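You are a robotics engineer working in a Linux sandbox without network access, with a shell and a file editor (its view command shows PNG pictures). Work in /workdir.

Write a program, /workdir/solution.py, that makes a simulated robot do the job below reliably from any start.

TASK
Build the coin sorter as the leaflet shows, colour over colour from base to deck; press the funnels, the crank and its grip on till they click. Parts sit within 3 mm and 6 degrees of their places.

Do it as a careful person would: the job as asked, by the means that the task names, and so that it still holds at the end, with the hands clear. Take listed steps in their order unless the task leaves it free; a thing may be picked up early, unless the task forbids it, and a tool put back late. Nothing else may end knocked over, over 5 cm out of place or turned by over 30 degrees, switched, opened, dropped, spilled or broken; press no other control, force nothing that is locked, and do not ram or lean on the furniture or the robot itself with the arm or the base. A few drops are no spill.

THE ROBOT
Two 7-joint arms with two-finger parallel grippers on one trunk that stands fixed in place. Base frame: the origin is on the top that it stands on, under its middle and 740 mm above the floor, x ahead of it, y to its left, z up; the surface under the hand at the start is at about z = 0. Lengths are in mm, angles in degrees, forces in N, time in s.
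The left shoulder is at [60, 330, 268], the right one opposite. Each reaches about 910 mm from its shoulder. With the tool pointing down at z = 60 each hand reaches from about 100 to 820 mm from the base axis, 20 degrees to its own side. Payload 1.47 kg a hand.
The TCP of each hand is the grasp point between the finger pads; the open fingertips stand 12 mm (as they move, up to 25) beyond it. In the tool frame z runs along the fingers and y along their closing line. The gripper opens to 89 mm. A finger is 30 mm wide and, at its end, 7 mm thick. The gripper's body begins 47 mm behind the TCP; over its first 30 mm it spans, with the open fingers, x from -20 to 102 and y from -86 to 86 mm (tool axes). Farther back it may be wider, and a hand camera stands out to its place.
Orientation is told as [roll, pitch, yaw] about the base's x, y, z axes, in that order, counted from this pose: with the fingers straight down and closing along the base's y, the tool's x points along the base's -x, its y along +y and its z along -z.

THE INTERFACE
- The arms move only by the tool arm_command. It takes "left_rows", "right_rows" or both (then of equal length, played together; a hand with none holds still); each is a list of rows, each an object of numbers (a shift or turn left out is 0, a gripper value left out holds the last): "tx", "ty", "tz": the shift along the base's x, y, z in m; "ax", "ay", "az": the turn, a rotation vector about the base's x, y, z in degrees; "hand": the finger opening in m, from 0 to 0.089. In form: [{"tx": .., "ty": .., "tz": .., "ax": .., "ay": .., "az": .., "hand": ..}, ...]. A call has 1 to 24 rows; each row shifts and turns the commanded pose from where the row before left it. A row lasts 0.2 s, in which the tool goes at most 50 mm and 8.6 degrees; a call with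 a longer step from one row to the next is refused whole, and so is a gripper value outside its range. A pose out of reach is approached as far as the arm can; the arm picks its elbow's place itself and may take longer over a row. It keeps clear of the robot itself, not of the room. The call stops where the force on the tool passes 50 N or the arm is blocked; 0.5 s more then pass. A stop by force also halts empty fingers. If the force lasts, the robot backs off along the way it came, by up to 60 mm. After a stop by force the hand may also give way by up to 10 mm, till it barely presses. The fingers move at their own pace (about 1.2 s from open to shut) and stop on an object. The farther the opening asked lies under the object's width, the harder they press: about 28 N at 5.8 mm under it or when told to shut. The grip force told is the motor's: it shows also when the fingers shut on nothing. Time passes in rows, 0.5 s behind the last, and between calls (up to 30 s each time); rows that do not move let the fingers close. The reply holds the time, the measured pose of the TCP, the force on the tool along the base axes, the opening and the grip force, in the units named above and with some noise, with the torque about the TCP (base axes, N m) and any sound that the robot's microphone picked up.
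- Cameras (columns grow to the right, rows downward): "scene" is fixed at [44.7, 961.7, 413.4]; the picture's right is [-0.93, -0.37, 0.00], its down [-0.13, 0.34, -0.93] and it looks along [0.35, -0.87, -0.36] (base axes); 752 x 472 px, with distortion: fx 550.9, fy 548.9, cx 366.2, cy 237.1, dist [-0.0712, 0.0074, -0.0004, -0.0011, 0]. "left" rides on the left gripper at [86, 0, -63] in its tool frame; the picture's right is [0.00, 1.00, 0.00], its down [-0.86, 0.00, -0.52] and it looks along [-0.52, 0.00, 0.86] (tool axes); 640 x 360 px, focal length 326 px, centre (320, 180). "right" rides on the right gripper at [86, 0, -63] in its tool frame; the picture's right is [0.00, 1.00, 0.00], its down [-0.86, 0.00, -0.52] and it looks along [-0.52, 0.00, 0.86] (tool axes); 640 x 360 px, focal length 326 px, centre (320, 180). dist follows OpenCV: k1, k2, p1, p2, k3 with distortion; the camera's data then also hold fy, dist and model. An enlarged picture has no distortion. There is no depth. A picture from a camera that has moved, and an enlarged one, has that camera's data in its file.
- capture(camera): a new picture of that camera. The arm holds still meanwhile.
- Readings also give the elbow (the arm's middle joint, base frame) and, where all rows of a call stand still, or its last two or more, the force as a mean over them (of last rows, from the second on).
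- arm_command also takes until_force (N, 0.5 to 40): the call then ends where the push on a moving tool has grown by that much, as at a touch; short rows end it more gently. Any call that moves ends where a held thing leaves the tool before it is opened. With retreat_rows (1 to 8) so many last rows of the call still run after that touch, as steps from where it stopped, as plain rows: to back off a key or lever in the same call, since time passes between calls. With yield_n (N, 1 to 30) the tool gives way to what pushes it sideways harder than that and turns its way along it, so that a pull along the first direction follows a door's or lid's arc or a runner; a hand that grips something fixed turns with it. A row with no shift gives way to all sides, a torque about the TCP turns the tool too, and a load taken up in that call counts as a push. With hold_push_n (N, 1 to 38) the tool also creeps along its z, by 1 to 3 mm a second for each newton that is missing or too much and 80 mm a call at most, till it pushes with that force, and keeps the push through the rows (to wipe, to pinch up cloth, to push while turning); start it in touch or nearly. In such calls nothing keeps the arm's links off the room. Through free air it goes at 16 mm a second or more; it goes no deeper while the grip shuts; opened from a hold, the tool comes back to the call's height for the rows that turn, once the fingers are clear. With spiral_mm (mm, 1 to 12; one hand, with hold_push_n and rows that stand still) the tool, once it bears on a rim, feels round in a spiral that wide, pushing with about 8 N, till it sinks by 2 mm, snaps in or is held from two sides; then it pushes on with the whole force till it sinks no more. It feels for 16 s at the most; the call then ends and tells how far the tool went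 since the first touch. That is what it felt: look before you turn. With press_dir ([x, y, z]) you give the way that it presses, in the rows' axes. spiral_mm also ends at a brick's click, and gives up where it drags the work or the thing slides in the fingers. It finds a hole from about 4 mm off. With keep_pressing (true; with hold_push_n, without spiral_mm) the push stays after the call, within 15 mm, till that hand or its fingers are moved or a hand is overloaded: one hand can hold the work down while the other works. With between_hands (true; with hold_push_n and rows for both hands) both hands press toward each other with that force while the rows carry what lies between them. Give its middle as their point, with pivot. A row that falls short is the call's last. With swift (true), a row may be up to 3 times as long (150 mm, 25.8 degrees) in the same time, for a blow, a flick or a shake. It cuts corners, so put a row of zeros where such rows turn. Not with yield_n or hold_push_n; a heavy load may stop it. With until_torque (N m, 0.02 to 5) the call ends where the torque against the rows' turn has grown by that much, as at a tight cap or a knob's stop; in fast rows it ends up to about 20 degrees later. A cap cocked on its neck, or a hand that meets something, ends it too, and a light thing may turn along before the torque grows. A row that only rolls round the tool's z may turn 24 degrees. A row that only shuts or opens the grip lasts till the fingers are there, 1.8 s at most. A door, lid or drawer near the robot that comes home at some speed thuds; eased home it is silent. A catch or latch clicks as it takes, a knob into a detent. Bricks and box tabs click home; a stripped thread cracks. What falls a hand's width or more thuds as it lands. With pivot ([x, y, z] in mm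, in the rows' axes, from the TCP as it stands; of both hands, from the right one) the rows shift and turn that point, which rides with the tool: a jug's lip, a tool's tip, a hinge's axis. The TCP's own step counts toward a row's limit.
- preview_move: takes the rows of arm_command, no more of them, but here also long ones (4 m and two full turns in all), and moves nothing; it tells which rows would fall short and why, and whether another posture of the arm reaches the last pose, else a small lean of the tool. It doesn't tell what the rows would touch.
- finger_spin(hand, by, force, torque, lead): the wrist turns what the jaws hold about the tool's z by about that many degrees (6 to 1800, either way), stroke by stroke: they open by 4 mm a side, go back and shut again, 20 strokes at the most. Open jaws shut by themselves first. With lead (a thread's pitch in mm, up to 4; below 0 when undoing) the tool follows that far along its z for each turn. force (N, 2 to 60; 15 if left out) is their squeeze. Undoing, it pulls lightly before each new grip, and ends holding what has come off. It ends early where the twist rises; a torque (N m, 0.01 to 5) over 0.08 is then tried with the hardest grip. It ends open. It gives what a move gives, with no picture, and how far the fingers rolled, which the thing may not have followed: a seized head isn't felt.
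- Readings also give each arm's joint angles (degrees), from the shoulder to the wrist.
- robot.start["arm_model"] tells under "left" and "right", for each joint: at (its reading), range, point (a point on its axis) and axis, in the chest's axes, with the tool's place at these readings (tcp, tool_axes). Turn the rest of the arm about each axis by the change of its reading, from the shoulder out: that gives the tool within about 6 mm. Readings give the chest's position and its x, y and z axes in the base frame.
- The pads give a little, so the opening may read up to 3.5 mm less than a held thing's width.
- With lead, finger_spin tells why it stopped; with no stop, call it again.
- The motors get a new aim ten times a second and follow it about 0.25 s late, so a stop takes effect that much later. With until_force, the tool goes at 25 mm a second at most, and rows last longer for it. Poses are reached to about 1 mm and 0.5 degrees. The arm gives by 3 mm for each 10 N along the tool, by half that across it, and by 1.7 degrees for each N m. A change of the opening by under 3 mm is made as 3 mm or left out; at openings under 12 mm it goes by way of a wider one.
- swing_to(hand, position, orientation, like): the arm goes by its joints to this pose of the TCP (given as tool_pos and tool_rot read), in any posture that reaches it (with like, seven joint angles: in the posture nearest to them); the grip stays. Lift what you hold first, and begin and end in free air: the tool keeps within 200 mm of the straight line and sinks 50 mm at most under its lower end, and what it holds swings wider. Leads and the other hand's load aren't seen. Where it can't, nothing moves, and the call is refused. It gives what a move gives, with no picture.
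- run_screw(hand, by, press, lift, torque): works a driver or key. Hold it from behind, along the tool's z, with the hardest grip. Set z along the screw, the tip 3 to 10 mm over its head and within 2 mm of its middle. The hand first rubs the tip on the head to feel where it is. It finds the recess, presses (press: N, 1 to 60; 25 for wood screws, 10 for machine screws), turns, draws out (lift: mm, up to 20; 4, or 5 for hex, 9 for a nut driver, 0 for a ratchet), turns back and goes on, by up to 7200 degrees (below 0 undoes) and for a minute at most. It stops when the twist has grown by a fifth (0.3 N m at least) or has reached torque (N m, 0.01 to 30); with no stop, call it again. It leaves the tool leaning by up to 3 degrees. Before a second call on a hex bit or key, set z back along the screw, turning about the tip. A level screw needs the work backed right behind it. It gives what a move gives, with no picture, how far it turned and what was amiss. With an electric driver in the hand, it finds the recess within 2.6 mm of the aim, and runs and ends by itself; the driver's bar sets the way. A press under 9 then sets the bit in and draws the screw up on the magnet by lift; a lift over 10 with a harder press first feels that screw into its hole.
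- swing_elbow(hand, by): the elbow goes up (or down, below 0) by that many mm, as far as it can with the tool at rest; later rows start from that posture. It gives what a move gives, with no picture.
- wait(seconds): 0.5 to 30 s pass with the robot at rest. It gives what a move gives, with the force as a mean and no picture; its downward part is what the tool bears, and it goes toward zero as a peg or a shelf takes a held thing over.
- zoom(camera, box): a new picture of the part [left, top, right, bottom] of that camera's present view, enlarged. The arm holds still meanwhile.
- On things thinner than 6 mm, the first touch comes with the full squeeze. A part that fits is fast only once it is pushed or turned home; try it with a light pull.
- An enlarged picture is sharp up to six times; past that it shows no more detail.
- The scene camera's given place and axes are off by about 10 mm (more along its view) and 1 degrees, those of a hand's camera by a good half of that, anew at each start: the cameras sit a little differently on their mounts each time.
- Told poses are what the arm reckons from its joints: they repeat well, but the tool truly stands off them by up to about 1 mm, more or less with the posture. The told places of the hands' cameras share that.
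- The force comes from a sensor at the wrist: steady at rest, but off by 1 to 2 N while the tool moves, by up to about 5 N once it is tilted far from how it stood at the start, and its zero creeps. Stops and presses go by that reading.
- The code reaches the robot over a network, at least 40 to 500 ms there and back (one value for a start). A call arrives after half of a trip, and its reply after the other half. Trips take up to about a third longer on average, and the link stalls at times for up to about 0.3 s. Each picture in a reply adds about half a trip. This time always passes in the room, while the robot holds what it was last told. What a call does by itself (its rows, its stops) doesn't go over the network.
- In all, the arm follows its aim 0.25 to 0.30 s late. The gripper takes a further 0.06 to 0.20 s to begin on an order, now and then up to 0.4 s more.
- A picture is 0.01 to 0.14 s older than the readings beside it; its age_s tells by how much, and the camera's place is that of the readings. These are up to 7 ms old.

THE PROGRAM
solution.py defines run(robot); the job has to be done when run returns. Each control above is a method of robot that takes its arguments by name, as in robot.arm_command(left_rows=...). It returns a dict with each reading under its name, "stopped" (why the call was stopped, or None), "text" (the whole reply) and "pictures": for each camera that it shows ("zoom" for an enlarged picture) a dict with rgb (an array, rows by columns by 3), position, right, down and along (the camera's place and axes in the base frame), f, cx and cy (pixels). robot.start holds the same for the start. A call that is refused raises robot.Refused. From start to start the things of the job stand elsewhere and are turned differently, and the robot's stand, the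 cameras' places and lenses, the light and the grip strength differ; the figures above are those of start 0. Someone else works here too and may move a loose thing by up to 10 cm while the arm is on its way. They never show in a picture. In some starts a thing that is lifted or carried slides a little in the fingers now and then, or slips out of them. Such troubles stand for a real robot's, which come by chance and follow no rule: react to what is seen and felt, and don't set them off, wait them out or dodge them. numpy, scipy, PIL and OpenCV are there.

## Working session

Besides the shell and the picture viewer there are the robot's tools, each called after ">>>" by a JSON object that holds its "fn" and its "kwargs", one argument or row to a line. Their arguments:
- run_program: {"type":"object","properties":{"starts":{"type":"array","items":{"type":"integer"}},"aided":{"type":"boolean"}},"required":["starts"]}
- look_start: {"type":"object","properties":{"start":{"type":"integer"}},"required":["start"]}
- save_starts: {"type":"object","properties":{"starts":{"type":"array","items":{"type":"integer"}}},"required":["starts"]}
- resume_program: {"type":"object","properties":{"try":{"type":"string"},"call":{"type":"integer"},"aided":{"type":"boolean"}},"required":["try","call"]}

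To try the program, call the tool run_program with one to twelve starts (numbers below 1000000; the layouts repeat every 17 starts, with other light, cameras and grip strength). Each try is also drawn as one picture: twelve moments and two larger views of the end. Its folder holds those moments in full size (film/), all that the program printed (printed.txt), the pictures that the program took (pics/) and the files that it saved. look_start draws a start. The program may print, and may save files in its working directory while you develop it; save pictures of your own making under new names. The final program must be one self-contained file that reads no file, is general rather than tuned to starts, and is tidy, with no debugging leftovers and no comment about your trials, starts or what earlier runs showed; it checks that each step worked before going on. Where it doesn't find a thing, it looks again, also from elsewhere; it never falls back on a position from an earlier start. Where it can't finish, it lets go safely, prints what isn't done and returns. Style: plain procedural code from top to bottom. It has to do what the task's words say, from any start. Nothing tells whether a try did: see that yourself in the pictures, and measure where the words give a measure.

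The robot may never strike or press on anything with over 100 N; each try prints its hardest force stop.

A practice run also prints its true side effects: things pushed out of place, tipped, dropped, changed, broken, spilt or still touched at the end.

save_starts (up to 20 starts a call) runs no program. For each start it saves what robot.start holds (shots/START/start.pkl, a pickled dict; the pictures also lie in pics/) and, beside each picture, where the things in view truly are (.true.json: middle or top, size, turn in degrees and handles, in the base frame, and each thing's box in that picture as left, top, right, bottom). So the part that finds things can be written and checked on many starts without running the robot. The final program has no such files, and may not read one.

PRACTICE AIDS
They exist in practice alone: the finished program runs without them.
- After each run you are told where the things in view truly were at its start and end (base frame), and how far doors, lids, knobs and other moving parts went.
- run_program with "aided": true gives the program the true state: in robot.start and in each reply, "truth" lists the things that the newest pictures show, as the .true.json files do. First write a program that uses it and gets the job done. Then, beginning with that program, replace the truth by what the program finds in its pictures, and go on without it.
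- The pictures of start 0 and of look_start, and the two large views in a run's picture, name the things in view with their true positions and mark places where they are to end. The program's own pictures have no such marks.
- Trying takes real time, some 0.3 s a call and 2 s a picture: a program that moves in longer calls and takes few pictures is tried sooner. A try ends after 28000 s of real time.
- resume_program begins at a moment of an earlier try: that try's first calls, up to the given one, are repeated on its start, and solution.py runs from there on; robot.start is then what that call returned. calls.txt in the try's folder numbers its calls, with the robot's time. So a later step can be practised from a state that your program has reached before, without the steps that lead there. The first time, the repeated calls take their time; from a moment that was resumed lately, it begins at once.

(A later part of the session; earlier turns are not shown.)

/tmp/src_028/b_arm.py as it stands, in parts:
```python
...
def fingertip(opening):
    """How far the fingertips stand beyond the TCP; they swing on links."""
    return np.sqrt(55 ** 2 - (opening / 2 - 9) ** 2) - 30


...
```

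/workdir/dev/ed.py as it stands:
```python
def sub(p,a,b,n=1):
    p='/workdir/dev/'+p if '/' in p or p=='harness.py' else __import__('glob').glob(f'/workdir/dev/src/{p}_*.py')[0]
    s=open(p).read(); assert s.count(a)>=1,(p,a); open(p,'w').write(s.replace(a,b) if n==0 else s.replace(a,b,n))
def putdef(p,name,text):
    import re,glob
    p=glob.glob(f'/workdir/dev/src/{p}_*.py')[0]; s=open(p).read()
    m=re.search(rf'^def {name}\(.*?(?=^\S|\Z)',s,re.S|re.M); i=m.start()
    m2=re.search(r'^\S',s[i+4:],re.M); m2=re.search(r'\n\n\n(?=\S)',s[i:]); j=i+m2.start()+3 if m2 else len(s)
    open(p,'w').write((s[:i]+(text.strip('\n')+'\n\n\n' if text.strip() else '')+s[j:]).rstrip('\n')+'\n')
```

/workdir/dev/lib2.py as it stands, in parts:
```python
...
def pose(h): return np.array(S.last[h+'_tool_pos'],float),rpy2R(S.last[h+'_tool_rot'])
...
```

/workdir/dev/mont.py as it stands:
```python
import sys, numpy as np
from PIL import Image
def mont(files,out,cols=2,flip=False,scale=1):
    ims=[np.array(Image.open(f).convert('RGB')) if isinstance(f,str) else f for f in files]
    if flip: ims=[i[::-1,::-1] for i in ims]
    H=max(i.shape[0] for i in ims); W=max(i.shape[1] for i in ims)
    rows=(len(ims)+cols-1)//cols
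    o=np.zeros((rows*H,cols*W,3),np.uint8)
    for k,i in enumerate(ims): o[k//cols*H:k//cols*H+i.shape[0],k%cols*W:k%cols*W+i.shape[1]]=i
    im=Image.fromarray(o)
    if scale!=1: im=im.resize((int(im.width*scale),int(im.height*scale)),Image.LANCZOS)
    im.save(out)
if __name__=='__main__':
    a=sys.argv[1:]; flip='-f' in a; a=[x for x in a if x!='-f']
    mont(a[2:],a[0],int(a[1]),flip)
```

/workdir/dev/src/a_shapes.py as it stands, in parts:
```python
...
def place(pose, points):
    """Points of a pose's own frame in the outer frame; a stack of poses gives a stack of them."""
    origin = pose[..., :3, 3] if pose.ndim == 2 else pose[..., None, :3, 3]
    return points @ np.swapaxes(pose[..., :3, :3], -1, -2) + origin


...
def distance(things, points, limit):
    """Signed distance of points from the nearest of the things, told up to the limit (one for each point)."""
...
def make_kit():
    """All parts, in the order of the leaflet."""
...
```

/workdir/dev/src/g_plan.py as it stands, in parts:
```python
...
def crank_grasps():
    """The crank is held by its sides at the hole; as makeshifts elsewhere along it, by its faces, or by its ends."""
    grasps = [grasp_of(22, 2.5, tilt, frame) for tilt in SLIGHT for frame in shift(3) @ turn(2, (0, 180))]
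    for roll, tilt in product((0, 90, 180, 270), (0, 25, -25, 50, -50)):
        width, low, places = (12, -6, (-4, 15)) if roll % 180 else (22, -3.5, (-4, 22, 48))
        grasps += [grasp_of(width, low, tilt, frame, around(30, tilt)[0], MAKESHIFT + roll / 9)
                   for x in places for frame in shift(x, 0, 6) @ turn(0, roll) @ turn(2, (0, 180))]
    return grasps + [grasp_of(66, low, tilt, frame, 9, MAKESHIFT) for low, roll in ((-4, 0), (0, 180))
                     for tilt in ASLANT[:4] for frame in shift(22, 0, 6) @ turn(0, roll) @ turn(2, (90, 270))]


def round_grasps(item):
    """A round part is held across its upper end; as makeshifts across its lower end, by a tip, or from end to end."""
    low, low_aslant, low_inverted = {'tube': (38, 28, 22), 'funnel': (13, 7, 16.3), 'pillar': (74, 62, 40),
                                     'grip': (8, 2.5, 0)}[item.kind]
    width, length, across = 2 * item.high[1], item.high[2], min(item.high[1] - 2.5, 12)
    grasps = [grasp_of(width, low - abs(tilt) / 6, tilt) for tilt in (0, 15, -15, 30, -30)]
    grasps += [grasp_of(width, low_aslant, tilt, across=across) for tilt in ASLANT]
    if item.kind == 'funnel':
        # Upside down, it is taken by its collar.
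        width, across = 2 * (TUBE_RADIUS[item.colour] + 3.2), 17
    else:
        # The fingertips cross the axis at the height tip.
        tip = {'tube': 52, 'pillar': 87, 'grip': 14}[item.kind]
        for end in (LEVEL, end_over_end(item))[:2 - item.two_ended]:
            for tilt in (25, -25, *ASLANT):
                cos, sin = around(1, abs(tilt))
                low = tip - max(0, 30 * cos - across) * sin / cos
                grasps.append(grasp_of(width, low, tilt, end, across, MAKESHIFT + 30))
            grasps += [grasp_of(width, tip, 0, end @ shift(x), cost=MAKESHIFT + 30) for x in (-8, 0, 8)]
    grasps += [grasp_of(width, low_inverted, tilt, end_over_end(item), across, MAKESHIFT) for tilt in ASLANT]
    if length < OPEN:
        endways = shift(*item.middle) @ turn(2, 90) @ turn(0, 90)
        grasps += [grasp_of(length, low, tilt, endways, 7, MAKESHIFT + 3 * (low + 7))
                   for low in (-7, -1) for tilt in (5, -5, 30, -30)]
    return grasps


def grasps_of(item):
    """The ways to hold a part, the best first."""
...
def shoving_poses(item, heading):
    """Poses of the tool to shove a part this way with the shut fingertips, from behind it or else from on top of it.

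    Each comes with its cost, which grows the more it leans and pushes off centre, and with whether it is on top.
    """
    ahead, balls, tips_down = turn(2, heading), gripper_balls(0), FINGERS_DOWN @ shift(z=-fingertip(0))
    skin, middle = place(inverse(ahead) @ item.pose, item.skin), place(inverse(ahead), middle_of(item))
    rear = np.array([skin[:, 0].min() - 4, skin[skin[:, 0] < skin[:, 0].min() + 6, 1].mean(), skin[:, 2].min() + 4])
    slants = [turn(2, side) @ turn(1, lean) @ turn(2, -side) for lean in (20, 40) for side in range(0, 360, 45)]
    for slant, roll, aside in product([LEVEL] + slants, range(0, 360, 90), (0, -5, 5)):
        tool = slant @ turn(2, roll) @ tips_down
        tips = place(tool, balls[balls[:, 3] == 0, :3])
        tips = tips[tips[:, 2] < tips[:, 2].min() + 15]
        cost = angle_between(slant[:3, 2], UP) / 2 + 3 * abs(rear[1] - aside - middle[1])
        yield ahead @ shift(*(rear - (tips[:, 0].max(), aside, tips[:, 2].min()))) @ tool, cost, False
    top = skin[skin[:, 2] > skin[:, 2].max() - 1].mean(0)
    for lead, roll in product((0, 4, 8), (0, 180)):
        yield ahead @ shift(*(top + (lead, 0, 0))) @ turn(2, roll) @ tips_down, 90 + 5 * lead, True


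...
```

```bash
cd /workdir/dev; cat src/i_*.py; cat build.sh harness.py resume.py drops.py
```

```text
# ---------------------------------------------------------------- the job

TRIES = 8


def withdraw(job, arm):
    """Rise clear of the parts; fingers that hold nothing for certain open first."""
    pause(job)
    arm.aim = tool_of(job, arm)
    if arm.load is not None and not holds_load(job, arm):
        arm.load.missing, arm.load = True, None
    balls = hand_balls(job, arm)
    centres = place(arm.aim, balls[:, :3])
    if centres[:, 2].min() > CRUISING_HEIGHT - 5 and room_for(obstacles(job), centres, balls[:, 3]) > 25:
        return
    if arm.load is None:
        if opening_of(job, arm) < arm.width + 5:
            set_fingers(job, arm, arm.width + PICK_PLAY)
        move(job, arm, arm.aim @ shift(z=-40))
    lowest = place(arm.aim, hand_balls(job, arm)[:, :3])[:, 2].min()
    move(job, arm, shift(z=max(CRUISING_HEIGHT - lowest, 30)) @ arm.aim)


def put_back(job, arm):
    """Get rid of the load safely: where it came from, on a spare place, or on what is under the hand."""
    item = arm.load
    for goals in [same_poses(item, item.origin), *map(np.concatenate, places_aside(job, item))]:
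        if lay_down(job, arm, goals):
            return
    move(job, arm, shift(z=-underside(item, item.pose)) @ arm.aim, until_force=3)
    let_go(job, arm)
    item.missing = True


def free_hand(job, arm):
    """Get a hand clear of the parts and empty."""
    for _ in range(3):
        try:
            withdraw(job, arm)
            if arm.load is not None:
                put_back(job, arm)
            return
        except Setback as setback:
            print(f'Setback: {setback}.')


def fell_into_place(job, step):
    """Whether a part that went missing over its place stands in or on it."""
    item, last = step.item, step.item.pose
    if step.anchor in job.built and norm((last - goal_of(step))[:2, 3]) < 40:
        confirm(job, step)
        if item.missing:
            item.pose = last
    return not item.missing


def recover(job, setback):
    """After a setback, get the hands free and search for the parts that have gone missing."""
    print(f'Setback: {setback}.')
    for arm in job.arms.values():
        if not arm.resting:
            free_hand(job, arm)
    try:
        for step in job.steps * 2:
            item = step.item
            if item.missing and item.pose is not None and not (fell_into_place(job, step) or locate(job, item)):
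                item.pose = None
    except Setback as setback:
        print(f'Setback: {setback}.')


def look_over_base(job, kinds):
    """Measure the base anew; the parts of these kinds that do not sit right on it count as not built."""
    base = job.kit[0]
    shots = look_around(job, free_arms(job), middle_of(base), [(320, 25)] * 2, base, margin=15)
    if not measure_anchor(job, base, shots):
        locate_anchor(job, free_arms(job), base)
    for step in job.steps:
        if step.item.kind in kinds and not confirm(job, step, shots):
            job.built.remove(step.item)
            raise Setback(f'the {step.item.name} does not sit right')


def bring(job, step):
    """Take a part to its place, by way of a spare place if it cannot go there as it lies. Tells the arm."""
    item = step.item
    for _ in range(4):
        if item.missing and not locate(job, item):
            raise Setback(f'the {item.name} is not to be found')
        plan = plan_step(job, step)
        if plan is not None:
            take(job, item, plan)
            put_in(job, plan.arm, step)
            return plan.arm
        if step.tries == 1 or not (set_aside(job, step) or shove(job, item)):
            break
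    raise Setback(f'the {item.name} cannot be reached')


def stands_at_place(step):
    if step.item.missing:
        return False
    off, turned = pose_error(step.item, step.item.pose, goal_of(step))
    return off < 7 and turned < 12


def do_step(job, step):
    """Put a part in and make sure that it has clicked if it is to, or else that it sits right."""
    if step.item.kind == 'deck':
        look_over_base(job, ('funnel', 'pillar') if step.tries < 4 else ())
    seated = stands_at_place(step) and confirm(job, step)
    if not (seated or (step.clicks and stands_at_place(step))):
        arm = bring(job, step)
        seated = step.clicked or confirm(job, step, [photograph(job, arm)])
    if step.clicks and not (seated and step.clicked) and stands_at_place(step):
        arm = press(job, step)
        seated = step.clicked or (step.tries > 2 and confirm(job, step, [photograph(job, arm)]))
    if not seated:
        raise Setback(f'the {step.item.name} does not sit right')


def is_ill_placed(job, step):
    """Whether a part might roll off its tray, or the growing sorter would make it hard to reach."""
    item = step.item
    if abs(item.pose[2, 2]) < 0.5 and underside(item, item.pose) > 4:
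        return True
    if distance(job.kit[:1], middle_of(item), 150.0) < 150:
        plan = plan_ahead(job, step, item.pose)
        return plan is None or plan.cost > 170
    return False


def make_room_ahead(job):
    """Set aside the ill placed ones of the parts that come last."""
    for step in (step for step in job.steps if step.anchor is not job.kit[0]):
        for _ in range(3):
            try:
                if not step.item.missing and is_ill_placed(job, step):
                    set_aside(job, step)
                break
            except Setback as setback:
                recover(job, setback)


def count_as_built(job, step):
    step.item.missing, step.item.pose = False, goal_of(step)
    job.built.append(step.item)
    job.shunned = []
    for arm in job.arms.values():
        arm.refused = []


def build(job):
    """Go through the leaflet's steps, stage by stage.

    Within a stage, a part that has fallen on the base comes first, and one that gives other trouble waits its turn.
    """
    def turn_of(step):
        fallen = not step.item.missing and distance(job.kit[:1], middle_of(step.item) * (1, 1, 0), 20.0) < 5
        return step.stage, step.tries - 2 * fallen

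    while True:
        waiting = [step for step in job.steps if step.item not in job.built]
        if not waiting:
            return
        step = min(waiting, key=turn_of)
        if step.tries == TRIES:
            raise Setback(f'the {step.item.name} could not be put in')
        step.tries += 1
        try:
            do_step(job, step)
            count_as_built(job, step)
        except Setback as setback:
            if step.clicked:
                count_as_built(job, step)
            recover(job, setback)


def turn_crank(job, angle):
    """Take the crank by its grip and turn it about the deck's post."""
    deck, _, star, _, grip = job.kit[-5:]
    changes = deck.pose @ turn(2, np.linspace(0, angle, int(abs(angle) / 8) + 2)[1:]) @ inverse(deck.pose)
    plan = plan_transfer(job, grip, changes[-1] @ same_poses(grip, grip.pose), 0)
    if plan is None:
        raise Setback('the grip cannot be reached')
    arm = plan.arm
    close_on(job, grip, plan)
    start, last = arm.aim, grip.pose
    for change in changes:
        move(job, arm, change @ start, stride=2, until_force=8)
    let_go(job, arm)
    grip.pose = last
    shift_built(job, star, changes[-1] @ star.pose)


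def set_crank(job):
    """See that the star wheel and the crank point as the leaflet shows, turn them if not, and tell whether they do."""
    deck, _, star, crank, grip = job.kit[-5:]
    for _ in range(TRIES):
        try:
            shots = look_around(job, free_arms(job), middle_of(star), [(290, 20)] * 2, deck, margin=15)
            for anchor in (deck, star, crank):
                if not measure_anchor(job, anchor, shots):
                    locate_anchor(job, free_arms(job), anchor)
            grip.missing, grip.pose = False, goal_of(job.steps[-1])
            astray = [yaw_of(inverse(deck.pose) @ item.pose) for item in (star, crank)]
            astray[0] -= 90 * round((astray[0] - astray[1]) / 90)
            if abs(np.mean(astray)) < 2.5:
                return np.abs(astray).max() < 6
            turn_crank(job, -np.mean(astray))
        except Setback as setback:
            print(f'Setback: {setback}.')
            for arm in job.arms.values():
                arm.load = None
                if not arm.resting:
                    free_hand(job, arm)
    return False


def run(robot):
    kit = make_kit()
    job = Record(robot=robot, readings=dict(robot.start), sounds='', room=make_room(), kit=kit, built=kit[:1],
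                 steps=make_steps(kit), arms={name: make_arm(robot.start, name) for name in HANDS}, overview=[],
                 shunned=[], dice=np.random.default_rng(0))
    for arm in job.arms.values():
        arm.aim = tool_of(job, arm)
    not_done = []
    try:
        survey(job)
        make_room_ahead(job)
        build(job)
        if not set_crank(job):
            not_done.append('the crank does not point as the leaflet shows')
    except Setback as setback:
        print(f'Stopped: {setback}.')
    for arm in job.arms.values():
        try:
            park(job, arm)
        except Setback:
            free_hand(job, arm)
    for step in job.steps:
        if step.item not in job.built:
            not_done.append(f'the {step.item.name} is not in place')
        elif step.clicks and not step.clicked:
            not_done.append(f'the {step.item.name} has not clicked')
    print('Not done: ' + '; '.join(not_done) + '.' if not_done else 'The coin sorter is built.')
#!/bin/bash
# usage: build.sh [extra files]; concatenates src into ../solution.py
cd /workdir/dev
python - "$@" <<'P'
import glob,sys
parts=[open(f).read().strip('\n') for f in sorted(glob.glob('src/*.py'))+sys.argv[1:]]
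open('../solution.py','w').write('\n\n\n'.join(parts)+'\n')
P
python -m py_compile ../solution.py && wc -l ../solution.py
# ---- dev harness
import pickle, time, copy, sys, traceback
np.set_printoptions(precision=1, suppress=True, linewidth=250)
LOG = open('log.txt', 'w', buffering=1)
DEV = Record(job=None, t=0, n=0, calls=0, depth=0, text='')
def log(*a): print(f'{DEV.t:6.1f} #{DEV.calls:<4d}' + ' ' * DEV.depth, *a, file=LOG)
def brief(v):
    if isinstance(v, np.ndarray):
        if v.shape == (4, 4): return f'<{v[:3, 3]} z{(v[:3, 2] * 100).round().astype(int)} a{np.degrees(np.arctan2(v[1, 0], v[0, 0])):.1f}>'
        return str(v) if v.size < 10 else '[..]'
    if hasattr(v, 'name'): return v.name
    if hasattr(v, 'item') and hasattr(v, 'anchor'): return v.item.name
    if hasattr(v, 'rgb'): return f'shot{v.n}'
    if hasattr(v, 'joints'): return f'plan {v.arm.name} c{v.cost:.0f} tool {brief(v.pose @ v.grasp)} q{v.joints.round()}' + (f' stroke {v.stroke} top {v.on_top}' if hasattr(v, 'stroke') else '')
    if isinstance(v, (float, np.floating)): return f'{v:.2f}'
    if isinstance(v, (tuple, list)): return '(' + ','.join(map(brief, v[:8])) + ')' if len(v) < 9 else '(..)'
    return '' if isinstance(v, Record) else str(v)
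def wrap(name, args=(), start=False, after=None, quiet=False):
    f = globals()[name]
    def g(*a, **k):
        t = time.process_time(); head = name + ' ' + ' '.join(brief(a[i]) for i in args if i < len(a))
        if start: log('>', head)
        DEV.depth += 1
        try: r = f(*a, **k)
        except Setback as e:
            DEV.depth -= 1; log(head, '!!', e); raise
        DEV.depth -= 1; t = time.process_time() - t
        if quiet and r is None and DEV.depth > 1: return r
        if not start or r is not None or after: log(head, '=', brief(r), after(*a) if after else '', f'[{t:.0f}s]' if t > 2 else '')
        return r
    globals()[name] = g
_order = order
def order(job, control, **k):
    DEV.job = job; DEV.calls += 1
    try: r = _order(job, control, **k)
    except Setback as e:
        log('REFUSED', control, str(e.__context__)[:200], k.get('like') and np.array(k['like']).round()); raise
    DEV.t = r.get('time_s', DEV.t)
    extra = [l for l in r['text'].split('\n') if l and not l.startswith(('left_', 'right_', 'chest', 'head pan', 'time_s', 'left j', 'right j'))]
    text = ' / '.join(extra).replace('the force on the tool changed by as much as was asked', 'touch').split('; the commanded')
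    if extra and control not in ('capture', 'zoom'): log('   |', control, text[0][:200], r.get('heard', '') if len(text) > 1 else '')
    return r
_photograph = photograph
def photograph(job, arm, *a, **k):
    s = _photograph(job, arm, *a, **k); DEV.n += 1; s.n = DEV.n
    pickle.dump(dict(arm=arm.name, mount=arm.mount, gains=arm.gains, tool=s.tool, focal=s.focal, centre=s.centre, opening=opening_of(job, arm),
                     png=cv2.imencode('.png', s.rgb)[1], poses=[None if p.missing else p.pose for p in job.kit], room=[(t.name, t.pose) for t in job.room],
                     load=arm.load and job.kit.index(arm.load)), open(f'shot{s.n}.pkl', 'wb'))
    return s
_fit = fit
def fit(item, pose, shots, *a, **k):
    r = _fit(item, pose, shots, *a, **k); DEV.share = r[1]; DEV.fits = getattr(DEV, 'fits', 0) + 1
    return r
_bear = bear
def bear(job, arm, zero, push):
    log(f'  bear {push}: at', tool_of(job, arm)[:3, 3], 'aim', arm.aim[:3, 3], 'F', force_of(job, arm) - zero, 'w', opening_of(job, arm)); return _bear(job, arm, zero, push)
_measure_load = measure_load
def measure_load(job, arm, shot):
    g = arm.grasp; DEV.fits = 0
    try: _measure_load(job, arm, shot)
    finally:
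        DEV.share = fit(arm.load, arm.load.pose, [shot], [.01] * 6, widths=(2, 1.5))[1]
        m = arm.load.middle; d = arm.grasp @ inverse(g)
        log(f'measure_load shot{shot.n} d', place(arm.grasp, m) - place(g, m), Rotation.from_matrix(d[:3, :3]).as_rotvec(degrees=True), f'share {DEV.share:.2f} fits {DEV.fits} w', opening_of(job, arm))
_settle = settle
def settle(*a, **k):
    r = _settle(*a, **k); DEV.q = r[0]; return r
_note = note_pose
def note_pose(item, quality, pose):
    DEV.q = quality; return _note(item, quality, pose)
sh = lambda job, item, *a: f'{DEV.share:.2f} {brief(item.pose)}'
qu = lambda job, item, *a: f'q{DEV.q:.2f} {brief(item.pose)}'
_find = find
def find(item, shots, things, area=BENCH, *a, **k):
    t = time.process_time(); r = _find(item, shots, things, area, *a, **k)
    if np.ptp(area[:, 0]) > 40 and (item.kind != 'base' or len(shots) > 1): log('find', item.name, f'{shots[0].n}-{shots[-1].n}', brief(r), f'[{time.process_time() - t:.0f}s]')
    return r
wrap('calibrate', (1,), after=lambda job, arm, base: f'{DEV.share:.2f} {brief(base.pose)} mount {arm.mount[:3, 3]}')
wrap('inspect', (1,), after=lambda job, item: f'shot{DEV.n} ' + qu(job, item)); wrap('locate', (1,), True); wrap('plan_transfer', (1,), quiet=True); wrap('plan_shove', (1,)); wrap('follow', (1, 2), after=qu)
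wrap('measure_anchor', (1,), after=sh); wrap('push_home', (2,), after=lambda job, arm, *a: brief(tool_of(job, arm)) + job.sounds.strip())
wrap('sits_right', (1, 2), after=lambda job, step, s: f'q{DEV.q:.2f} off {(inverse(goal_of(step)) @ step.item.pose)[:3, 3]} {brief(pose_error(step.item, step.item.pose, goal_of(step)))}')
wrap('do_step', (1,), True); wrap('withdraw', (1,), True); wrap('carry', (1,), after=lambda job, arm, *a: f'{joints_of(job, arm).round()}')
for name in ('shove', 'set_aside', 'press', 'put_back', 'look_over_base', 'set_crank', 'turn_crank'): wrap(name, (1,), True)
wrap('fell_into_place', (1,), True); wrap('locate_anchor', (2,), True); wrap('spare_places', (1,)); wrap('check_loose_parts', (), after=lambda job, s: [i.name for i in job.kit if i.missing])
_run = run
def run(robot):
    t = time.time()
    try: _run(robot)
    except Exception:
        log(traceback.format_exc()); print('CRASH', traceback.format_exc()[-300:])
    log('end; cpu', round(time.process_time()), 'wall', round(time.time() - t))
# ---- dev only: go on from a moment of an earlier try
import json
CASE = json.load(open('/workdir/dev/case.json'))
def oldshot(d, n, arms):
    D = pickle.load(open(f'{d}/shot{n}.pkl', 'rb'))
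    return Record(arm=arms[D['arm']], rgb=cv2.imdecode(D['png'], 1), tool=D['tool'], focal=D['focal'], centre=D['centre'],
                  fingers=thing('fingers', finger_solids(D['opening']), D['tool']), layers={}, n=n, D=D)
def _run(robot):
    t = robot.start.get('time_s', None)
    C = min(CASE, key=lambda c: abs(c['time'] - t)); log('resume', C, t)
    d = f"/workdir/runs/{C['run']:03d}_start{C['start']}"
    start = pickle.load(open(f"/workdir/shots/{C['start']}/start.pkl", 'rb')); kit = make_kit()
    job = Record(robot=robot, readings={**start, **robot.start}, sounds='', room=make_room(), kit=kit, built=kit[:1],
                 steps=make_steps(kit), arms={name: make_arm(start, name) for name in HANDS}, overview=[], shunned=[], dice=np.random.default_rng(0))
    job.overview = [oldshot(d, k, job.arms) for k in range(1, 9)]
    for k in range(19, C['shot'] + 1):
        s = oldshot(d, k, job.arms); s.arm.mount, s.arm.gains = s.D['mount'], s.D['gains']
    for k in range(C['shot'] + 1, 400):
        if all(np.abs(a.mount - np.eye(4)).max() > 0 for a in job.arms.values()): break
        x = oldshot(d, k, job.arms); x.arm.mount, x.arm.gains = x.D['mount'], x.D['gains']
    for p, q in zip(kit, s.D['poses']): p.pose, p.missing = q, q is None
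    for name, pose in s.D['room']:
        if name == 'leaflet': L = make_leaflet(); L.pose, L.missing = pose, False; job.room.append(L)
        if name == 'holder': job.room.append(thing('holder', [lathe([(10, 0), (17, 0), (17, 21), (10, 21)])], pose))
    for step in job.steps:
        if step.item.pose is not None and step.anchor in job.built and pose_error(step.item, step.item.pose, goal_of(step))[0] < 2 and step.item is not kit[C['item']]:
            job.built.append(step.item); step.clicked = step.clicks
    pause(job)
    for arm in job.arms.values():
        arm.aim = tool_of(job, arm); now = joints_of(job, arm)
        spot = shift(330, 1.25 * arm.shoulder[1] + 90 * (arm.shoulder[1] < 0), 350)
        arm.resting = norm((arm.aim - spot)[:3, 3]) < 10
        arm.rest = now if arm.resting else min(filter(None, [best_posture(job, arm, [spot @ turn(2, yaw) @ FINGERS_DOWN]) for yaw in range(0, 360, 30)]), key=first)[1]
    item = kit[C['item']]; item.missing, item.pose = True, shift(*C['at'])
    if C.get('shove'):
        locate(job, item); shove(job, item)
    recover(job, Setback('resumed'))
    try: build(job); print('crank', set_crank(job))
    except Setback as e: print('Stopped', e)
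# ---- dev only: let parts fall on purpose, to exercise the recoveries
import os
SEED = int(''.join(c for c in os.getcwd().split('start')[-1] if c.isdigit()) or 0) if 'start' in os.getcwd() else int(time.time() * 1000) % 100000
RNG = np.random.default_rng(SEED)
DROP = Record(done=set(), swing=False)
KINDS = [('tube', 'funnel'), ('funnel', 'pillar'), ('pillar', 'deck', 'hopper ring', 'star wheel', 'crank', 'grip')][SEED % 3]
log('drops', SEED, KINDS)
def fall(job, arm, goal, stride):
    rows = [dict(r) for r in rows_between(arm.aim, goal, stride)]
    rows[max(0, len(rows) - 3)]['hand'] = min(88, arm.width + 16) / 1000
    order(job, 'arm_command', **{arm.name + '_rows': rows + [{}] * 3}); arm.aim = goal
    log('INJECTED DROP', arm.load.name, brief(arm.load.pose)); set_fingers(job, arm, 0)
    raise Setback(f'(test drop of the {arm.load.name})')
_take = take
def take(job, item, plan):
    k = job.kit.index(item); DROP.swing = False
    if item.kind in KINDS and k not in DROP.done and RNG.random() < 0.45:
        DROP.done.add(k)
        if RNG.random() < 0.4:
            close_on(job, item, plan); arm = plan.arm
            must_move(job, arm, shift(z=20) @ arm.aim, stride=5)
            fall(job, arm, shift(z=RNG.uniform(70, 115)) @ arm.aim, 20)
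        DROP.swing = True
    _take(job, item, plan)
_travel = travel
def travel(job, arm, goal):
    if arm.load is None or not DROP.swing: return _travel(job, arm, goal)
    DROP.swing = False; park(job, other_arm(job, arm)); swings = plan_swings(job, arm, goal)
    if not swings: return _travel(job, arm, goal)
    a, b = joints_of(job, arm), swings[0]; f = RNG.uniform(0.03, 0.7); q = a + f * (b - a)
    g = min(1, f + 20 / np.abs(b - a).max())
    _travel(job, arm, q); end = link_poses(arm, a + g * (b - a))[6]
    fall(job, arm, end, max(norm((end - arm.aim)[:3, 3]) / 3.2, 5).clip(0, 45) if norm((end - arm.aim)[:3, 3]) > 16 else 5)
```

```bash
cd /workdir; ls runs/028_start361 | head -30; grep -n "grip" runs/028_start361/log.txt | tail -30 | cut -c1-220; cat dev/case.json; tail -25 runs/028_start361/log.txt | cut -c1-220
```

```text
calls.txt
film
film.png
log.txt
pics
printed.txt
shot1.pkl
shot10.pkl
shot100.pkl
shot101.pkl
shot102.pkl
shot103.pkl
shot104.pkl
shot105.pkl
shot106.pkl
shot107.pkl
shot108.pkl
shot109.pkl
shot11.pkl
shot110.pkl
shot111.pkl
shot112.pkl
shot113.pkl
shot114.pkl
shot115.pkl
shot116.pkl
shot117.pkl
shot118.pkl
shot119.pkl
shot12.pkl
78: 238.8 #150   plan_transfer grip = plan left c103 tool <[500.  133.4  31.6] z[  0 -50 -87] a90.0> q[-16.   2.  20. 130.  38.  53.  69.]  
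79: 238.8 #150   plan_transfer grip = plan left c126 tool <[493.7 126.3  30.5] z[ 18 -18 -97] a135.0> q[ 31.  -7.  -9. 142.   9.  32. 150.]  [4s]
80: 238.8 #150   plan_transfer grip = plan right c153 tool <[497.1 120.   27.5] z[   0    0 -100] a180.0> q[  48.   34.   -2.   81.    1.   65. -135.]  [2s]
81: 238.8 #150   plan_transfer grip = plan left c96 tool <[490.5 110.5  31.6] z[ 35  35 -87] a-135.0> q[ 66.   6. -19. 125. -35.  56. -66.]  
82: 238.8 #150   plan_transfer grip = plan left c160 tool <[521.2 220.3  31. ] z[-25   6 -97] a165.7> q[ 51.  31. -47.  96.  20.  79. 165.]  
83: 279.8 #158   follow grip shot33 = True q0.75 <[498.3 225.8  12.1] z[ 97 -26   0] a157.8> 
84: 286.1 #161   follow grip shot34 = False q0.05 <[498.3 225.8  12.1] z[ 97 -26   0] a157.8> 
85: 286.1 #161  set_aside grip !! the grip does not lie as it did
87: 290.1 #164  > fell_into_place grip
88: 290.1 #164  fell_into_place grip = False  
89: 290.1 #164  > locate grip
90: 304.8 #175   check_loose_parts  = None ['grip'] 
91: 304.8 #175   find grip 35-36 (0.62,<[422.  208.2  10.9] z[100  -9   0] a84.8>) [2s]
92: 304.8 #175   find grip 35-36 (0.62,<[422.  208.2  10.9] z[100  -9   0] a84.8>) [5s]
93: 304.8 #175   find grip 35-36 (0.22,<[207.6 136.4  31.4] z[-10 -99  -5] a-5.4>) [2s]
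94: 304.8 #175   find grip 35-36 (0.50,<[415.9 506.   42.8] z[-69 -73   0] a-43.3>) [6s]
95: 332.9 #184   inspect grip = True shot38 q0.59 <[422.1 208.3  10.5] z[100  -6   0] a176.6> [2s]
96: 332.9 #184  locate grip = True  [20s]
97: 332.9 #184  plan_transfer grip = plan left c122 tool <[445.6 206.9  30.5] z[-26   2 -97] a-3.4> q[ 57.  13. -45. 115.  12.  71.   3.]  
359:1252.0 #802  > do_step grip
360:1252.0 #802   plan_transfer grip = plan left c119 tool <[445.6 206.9  30.5] z[-26   2 -97] a-3.4> q[ 43.  11. -30. 115.   8.  71.   6.]  
361:1260.3 #808   follow grip shot108 = True q0.86 <[423.4 208.3  11.9] z[100  -8   0] a176.1> 
362:1266.6 #811   follow grip shot109 = True q0.78 <[423.6 208.9  11.9] z[100  -8   0] a175.8> 
396:1347.5 #886  do_step grip !! the left hand was stopped on its way
399:1349.6 #888   spare_places grip = ([ 460. -360.    0.],[ 360. -360.    0.],[ 200. -120.    0.],[ 140. -120.    0.],[180. 580.   0.],[ 200. -160.    0.])  
405:1371.3 #901   follow grip shot115 = True q0.70 <[ 214.6 -121.7   12.3] z[-100    1    0] a137.9> 
406:1371.3 #901  > do_step grip
407:1371.3 #901   plan_transfer grip = plan left c129 tool <[ 191.1 -121.5   32.2] z[ 26  -1 -96] a179.6> q[ 90.   2.  -6. 128. -20.  50. -84.]  [5s]
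408:1381.0 #906   follow grip shot116 = True q0.85 <[ 212.3 -121.5   12.1] z[-100    1    0] a136.2> 
409:1387.3 #909   follow grip shot117 = True q0.66 <[ 212.9 -121.4   11.7] z[-100    1    0] a133.8> 
[{"run":28,"start":365,"shot":96,"item":16,"time":1236.9,"at":[384,325,100]},{"run":28,"start":373,"shot":84,"item":12,"time":1017.7,"at":[450,-100,100]}]
1365.7 #896      | arm_command stopped in row 14 (left hand): touch 
1371.3 #901   follow grip shot115 = True q0.70 <[ 214.6 -121.7   12.3] z[-100    1    0] a137.9> 
1371.3 #901  > do_step grip
1371.3 #901   plan_transfer grip = plan left c129 tool <[ 191.1 -121.5   32.2] z[ 26  -1 -96] a179.6> q[ 90.   2.  -6. 128. -20.  50. -84.]  [5s]
1381.0 #906   follow grip shot116 = True q0.85 <[ 212.3 -121.5   12.1] z[-100    1    0] a136.2> 
1387.3 #909   follow grip shot117 = True q0.66 <[ 212.9 -121.4   11.7] z[-100    1    0] a133.8> 
1411.4 #926   carry left = <[281.4  93.3 170.3] z[  0   0 100] a39.0> [  -9.    9.   18.  128.   46.  104. -147.] 
1413.3 #929   measure_load shot118 d [-0.  -0.5 -0.3] [-0.1  0.3 -0.2] share 0.71 fits 12 w 20.8
1413.3 #929   measure_anchor crank = True 0.53 <[287.2 137.6 158.3] z[  0   0 100] a-94.4> 
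1417.7 #932       | arm_command stopped in row 8 (left hand): touch 
1418.7 #933      bear 6: at [298.7 106.3 201.4] aim [298.8 106.5 201.4] F [-0.1  0.3  0.6] w 20.8
1420.7 #935      bear 12: at [298.7 106.3 201.3] aim [298.6 106.5 200.4] F [-0.5  0.6  3.4] w 20.8
1422.6 #937      bear 18: at [298.6 106.1 201.2] aim [298.2 106.3 198.9] F [0.1 1.6 6.8] w 20.8
1424.5 #939      bear 24: at [298.7 106.  201. ] aim [298.  106.4 196.9] F [-0.2  2.7 13.4] w 20.8
1426.4 #941      bear 24: at [297.5 106.5 195.3] aim [297.8 106.7 195. ] F [-0.1  0.6 -0.3] w 20.8
1428.3 #943      bear 24: at [297.6 106.3 194.4] aim [297.2 106.3 192.1] F [0.4 1.9 6.6] w 20.8
1430.2 #945      bear 24: at [297.5 106.2 193.7] aim [296.9 106.3 189.1] F [-0.2  2.7 15.2] w 20.8
1431.0 #946       | arm_command heard: snap 
1432.9 #948   push_home <[298.8 106.5 193.5] z[-75 -61 -27] a-142.1> = -0.48 <[297.9 105.5 193.5] z[-75 -61 -26] a-141.7>snap 
1436.2 #951  > set_crank 
1451.4 #962   measure_anchor deck = True 0.66 <[286.8 136.9 108.4] z[  0   0 100] a-97.6> 
1451.4 #962   measure_anchor star wheel = True 0.68 <[286.3 136.5 114.4] z[  0   0 100] a-96.1> 
1451.4 #962   measure_anchor crank = True 0.66 <[286.7 136.7 158. ] z[  0   0 100] a-95.9> 
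1451.4 #962  set_crank  = True  [2s]
1457.5 #965  end; cpu 402 wall 2524
```

View /workdir/runs/028_start361/film.png

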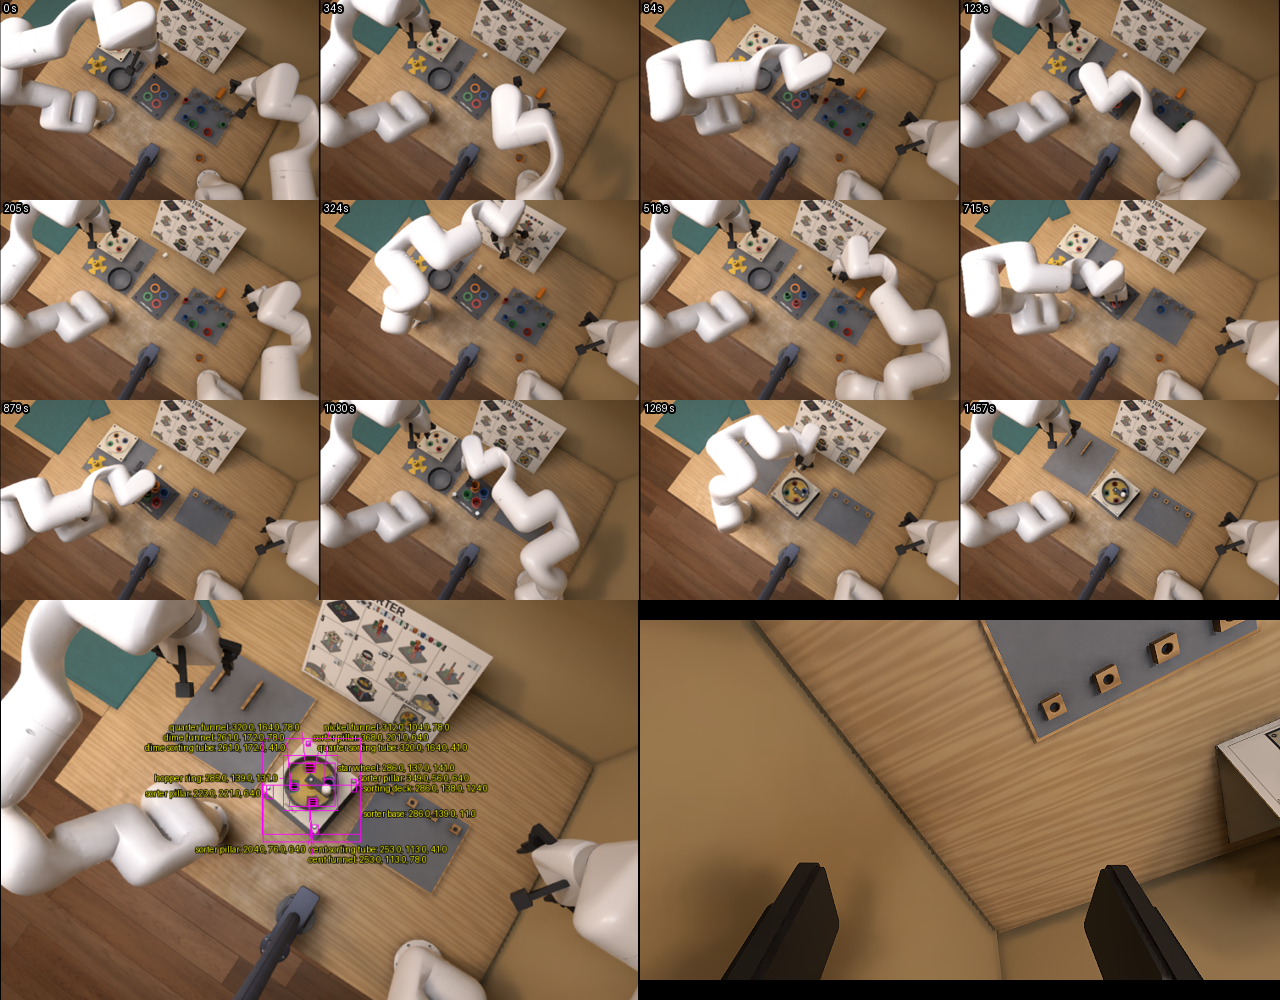

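```bash
cd /workdir; head -3 runs/030_start365/log.txt | cut -c1-200; head -3 runs/031_start373/log.txt | cut -c1-200; grep -n -E "^ *[0-9]+.*1236\.9" runs/028_start365/calls.txt | head; grep -n "1017\.7" runs/028_start373/calls.txt | head; head -3 runs/030_start365/calls.txt | cut -c1-200; cat dev/t52.py; cat dev/mc.py
```

```text
   0.0 #0    resume {'run': 28, 'start': 365, 'shot': 96, 'item': 16, 'time': 1236.9, 'at': [384, 325, 100]} 1236.9
1238.7 #1    > withdraw left
1240.2 #2    > fell_into_place crank
   0.0 #0    resume {'run': 28, 'start': 373, 'shot': 84, 'item': 12, 'time': 1017.7, 'at': [450, -100, 100]} 1017.7
1019.3 #1    > withdraw right
1020.7 #2    > fell_into_place pillar
745:745 1236.9 s wait
658:658 1017.7 s wait
1 1.3 s swing_to
2 2.6 s swing_to
3 4.2 s swing_to
from dv import *
from collections import Counter
for it in make_kit():
    if it.name in ('crank','grip','green tube','green funnel') or it.kind=='pillar' and 'p' not in globals():
        if it.kind=='pillar': p=1
        it.pose=np.eye(4); out=Counter()
        for g in grasps_of(it):
            x,z=np.mgrid[-15:15.1:1,-30:0.1:1].reshape(2,-1)
            n=min((distance([it],place(g.pose,np.c_[x,np.full(len(x),s*(g.width/2-.6)),z+fingertip(g.width)]),1.)<0).sum() for s in (-1,1))
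            out[(round(g.width),int(g.cost>=150),int(n)//10*10)]+=1
        print(it.name,sorted(out))
from rs import *
import re
ST=[358,359,361,362,364,365,367,368,369,370,372,373]
_J={}
def basejob(st):
    if st not in _J:
        L=open(f'{rundir(28,st)}/log.txt').read(); n=int(re.search(r'> do_step.*?follow [a-z ]+ shot(\d+)',L,re.S).group(1))
        job=offjob(28,st,n); _J[st]=job,[p.pose for p in job.kit]
    job,poses=_J[st]
    for p,q in zip(job.kit,poses): p.pose=q; p.missing=q is None
    return job
def sample_case(seed):
    r=np.random.default_rng(seed); st=ST[seed%12]; job=basejob(st)
    k=int(r.choice([0,1,2,3,4,5,6,7,8,9,10,11,15,15,16,16])); step=job.steps[k]; it=step.item
    for s in job.steps[:k]: s.item.pose=goal_of(s); s.item.missing=False
    job.built=[job.kit[0]]+[s.item for s in job.steps[:k]]
    mode=r.choice(['beside','on','origin'],p=[.5,.3,.2]); base=job.kit[0]; origin=middle_of(it)
    things=[t for t in obstacles(job,[it]) if t.name!='bounds']
    rests={'tube':turn(0,[90]),'pillar':turn(0,[90]),'funnel':turn(0,[0,105,105,180]),'grip':turn(0,[90,90,90,0,180]),'crank':[it.rests[0],*it.rests]}[it.kind]
    for _ in range(2000):
        pose=grounded(it,turn(2,r.uniform(0,360))@rests[r.integers(len(rests))])
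        if mode=='beside':
            if it.kind in('tube','pillar') and r.random()<.6: pose=grounded(it,turn(2,yaw_of(base.pose)+90*r.integers(4)+r.normal(0,6))@rests[0])
            pose=shift(*place(base.pose,np.r_[r.uniform(-170,170,2),0]))@pose
            d=distance([base],place(pose,it.skin),50.).min()
            if not 0<d<(6 if seed%2 else 25): continue
        elif mode=='on':
            top=21 if k<13 else 113+4.5*(r.random()<.6)
            pose=shift(*place(base.pose,np.r_[r.uniform(-80,80,2),0])[:2],top+.3)@pose
        else: pose=shift(*(origin[:2]+r.normal(0,35,2)),8.2)@pose
        if distance(things,place(pose,it.skin)+.5*UP,5.).min()>0: break
    else: return None
    it.missing=True; note_pose(it,1,pose); job.shunned=[]
    return job,step,f'{seed} st{st} {it.name}#{k} {mode} at {(inverse(base.pose)@shift(*middle_of(it)))[:3,3].round()} w{middle_of(it)[:2].round()} z{it.pose[:3,2].round(1)}'
def can_take(job,item):
    poses=same_poses(item,item.pose)
    if item.two_ended: poses=np.concatenate([poses,poses@end_over_end(item)])
    for g in grasps_of(item):
        for arm in job.arms.values():
            w=best_way(job,arm,item,poses,g.pose,(g.width+PICK_PLAY,g.width+TIGHT_PLAY))
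            if w: return g.cost+.1
    return 0
if __name__=='__main__':
    for seed in eval(sys.argv[1]):
        c=sample_case(seed)
        if c is None: continue
        job,step,text=c; it=step.item; t=time.time(); out=''
        for k in range(4):
            g=can_take(job,it)
            if g: out+=f' TAKE{g:.0f}'; break
            w=k<3 and plan_shove(job,it)
            if not w: out+=' FAIL'; break
            gain=w.stroke if not w.on_top else 12*unit(w.stroke); it.pose=shift(*gain)@it.pose; out+=f' push{norm(gain):.0f}{"T"*w.on_top}'
        print(text,out,f'{time.time()-t:.0f}s',flush=True)
```

```bash
cd /workdir/dev; cat > t53.py <<'E'
from dv import *
for it in make_kit():
    if it.name in ('crank','grip','green tube','green funnel') or it.kind=='pillar' and 'p' not in globals():
        if it.kind=='pillar': p=1
        it.pose=np.eye(4)
        for g in grasps_of(it):
            x,z=np.mgrid[-15:15.1:1,-30:0.1:1].reshape(2,-1)
            n=[(distance([it],place(g.pose,np.c_[x,np.full(len(x),s*(g.width/2-.6)),z+fingertip(g.width)]),1.)<0).sum() for s in (-1,1)]
            if min(n)<25: print(it.name,round(g.width),round(g.cost),n,g.pose[:3,2].round(2),place(g.pose,np.array([0,0,fingertip(g.width)])).round())
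E
OMP_NUM_THREADS=1 python t53.py
```

```text
crank 66 186 [np.int64(16), np.int64(16)] [-0.    0.71  0.71] [22. -2. -5.]
crank 66 186 [np.int64(16), np.int64(16)] [ 0.   -0.71  0.71] [22.  2. -5.]
crank 66 208 [np.int64(16), np.int64(16)] [ 0.   -0.71  0.71] [22.  2. -5.]
crank 66 208 [np.int64(16), np.int64(16)] [-0.    0.71  0.71] [22. -2. -5.]
grip 29 192 [np.int64(21), np.int64(0)] [-0.87 -0.5  -0.  ] [ 6.  6. 15.]
grip 29 207 [np.int64(21), np.int64(0)] [-0.87  0.5  -0.  ] [ 6. -6. 15.]
```

```bash
cd /workdir/dev; python - <<'E'
from ed import *
sub('g','for low, roll in ((-4, 0), (0, 180))','for low, roll in ((-4, 0), (-2, 180))')
sub('g','''                   for low in (-7, -1) for tilt in (5, -5, 30, -30)]''','''                   for low, tilt in ((-7, 5), (-7, -5), (-7, 30), (-7, -30), (-1, 5), (-1, -5))]''')
sub('g','90 + 5 * lead, True','130 + 5 * lead, True')
E
OMP_NUM_THREADS=1 python t53.py
cat > case.json <<'E'
[{"run":28,"start":365,"shot":96,"item":16,"time":1236.9,"at":[384,325,100],"shove":1},{"run":28,"start":373,"shot":84,"item":12,"time":1017.7,"at":[450,-100,100],"shove":1}]
E
./build.sh harness.py resume.py
```

```text
2408 ../solution.py
```

>>> {"fn": "resume_program", "kwargs": {
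  "try": "028_start373",
  "call": 658
}}

```text
start 373: the program ran to its end; ended at 1858 s after 262 calls; force stops 0; side effects: none; picture: runs/032_start373/film.png
truly, at the start (base frame, mm): sorter base middle [416.0, 115.0, 11.0], turned -94.0 degrees; dime sorting tube middle [361.0, -175.0, 40.0], turned -91.0 degrees; cent sorting tube middle [353.0, -53.0, 40.0], turned -74.0 degrees; nickel sorting tube middle [335.0, -234.0, 40.0], turned -90.0 degrees; quarter sorting tube middle [323.0, -116.0, 40.0], turned 106.0 degrees; sorter pillar middle [407.0, -36.0, 64.0], turned -90.0 degrees; sorter pillar middle [407.0, -102.0, 64.0], turned -90.0 degrees; sorter pillar middle [407.0, -168.0, 64.0], turned -90.0 degrees; sorter pillar middle [407.0, -234.0, 64.0], turned -90.0 degrees; sorting deck middle [425.0, 485.0, 37.0], turned -90.0 degrees; hopper ring middle [264.0, 342.0, 26.0], turned -90.0 degrees; star wheel middle [255.0, 508.0, 36.0], turned -90.0 degrees; dime funnel middle [263.0, -102.0, 21.0], turned -90.0 degrees; cent funnel middle [249.0, -195.0, 21.0], turned -110.0 degrees; nickel funnel middle [261.0, -7.0, 21.0], turned 157.0 degrees; quarter funnel middle [133.0, -140.0, 13.0], turned 132.0 degrees
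truly, at the end (base frame, mm): sorter base middle [416.0, 115.0, 11.0], turned -94.0 degrees; dime sorting tube middle [388.0, 148.0, 41.0], turned 44.0 degrees; cent sorting tube middle [384.0, 88.0, 41.0], turned -25.0 degrees; nickel sorting tube middle [444.0, 83.0, 41.0], turned -50.0 degrees; quarter sorting tube middle [448.0, 143.0, 41.0], turned 136.0 degrees; sorter pillar middle [349.0, 194.0, 64.0], turned -65.0 degrees; sorter pillar middle [483.0, 37.0, 64.0], turned -58.0 degrees; sorter pillar middle [338.0, 48.0, 64.0], turned -118.0 degrees; sorter pillar middle [528.0, 58.0, 9.0], turned -4.0 degrees; sorting deck middle [425.0, 485.0, 37.0], turned -90.0 degrees; hopper ring middle [264.0, 342.0, 26.0], turned -90.0 degrees; star wheel middle [255.0, 508.0, 36.0], turned -90.0 degrees; dime funnel middle [388.0, 148.0, 78.0], turned -58.0 degrees; cent funnel middle [384.0, 88.0, 78.0], turned 86.0 degrees; nickel funnel middle [444.0, 83.0, 78.0], turned -158.0 degrees; quarter funnel middle [448.0, 143.0, 78.0], turned -81.0 degrees
Setback: resumed.
Setback: the pillar cannot be reached.
Setback: the pillar is not to be found.
Setback: the pillar cannot be reached.
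Setback: the pillar cannot be reached.
Setback: the pillar cannot be reached.
Setback: the pillar cannot be reached.
Setback: the pillar cannot be reached.
Setback: the pillar cannot be reached.
Stopped the pillar could not be put in
```

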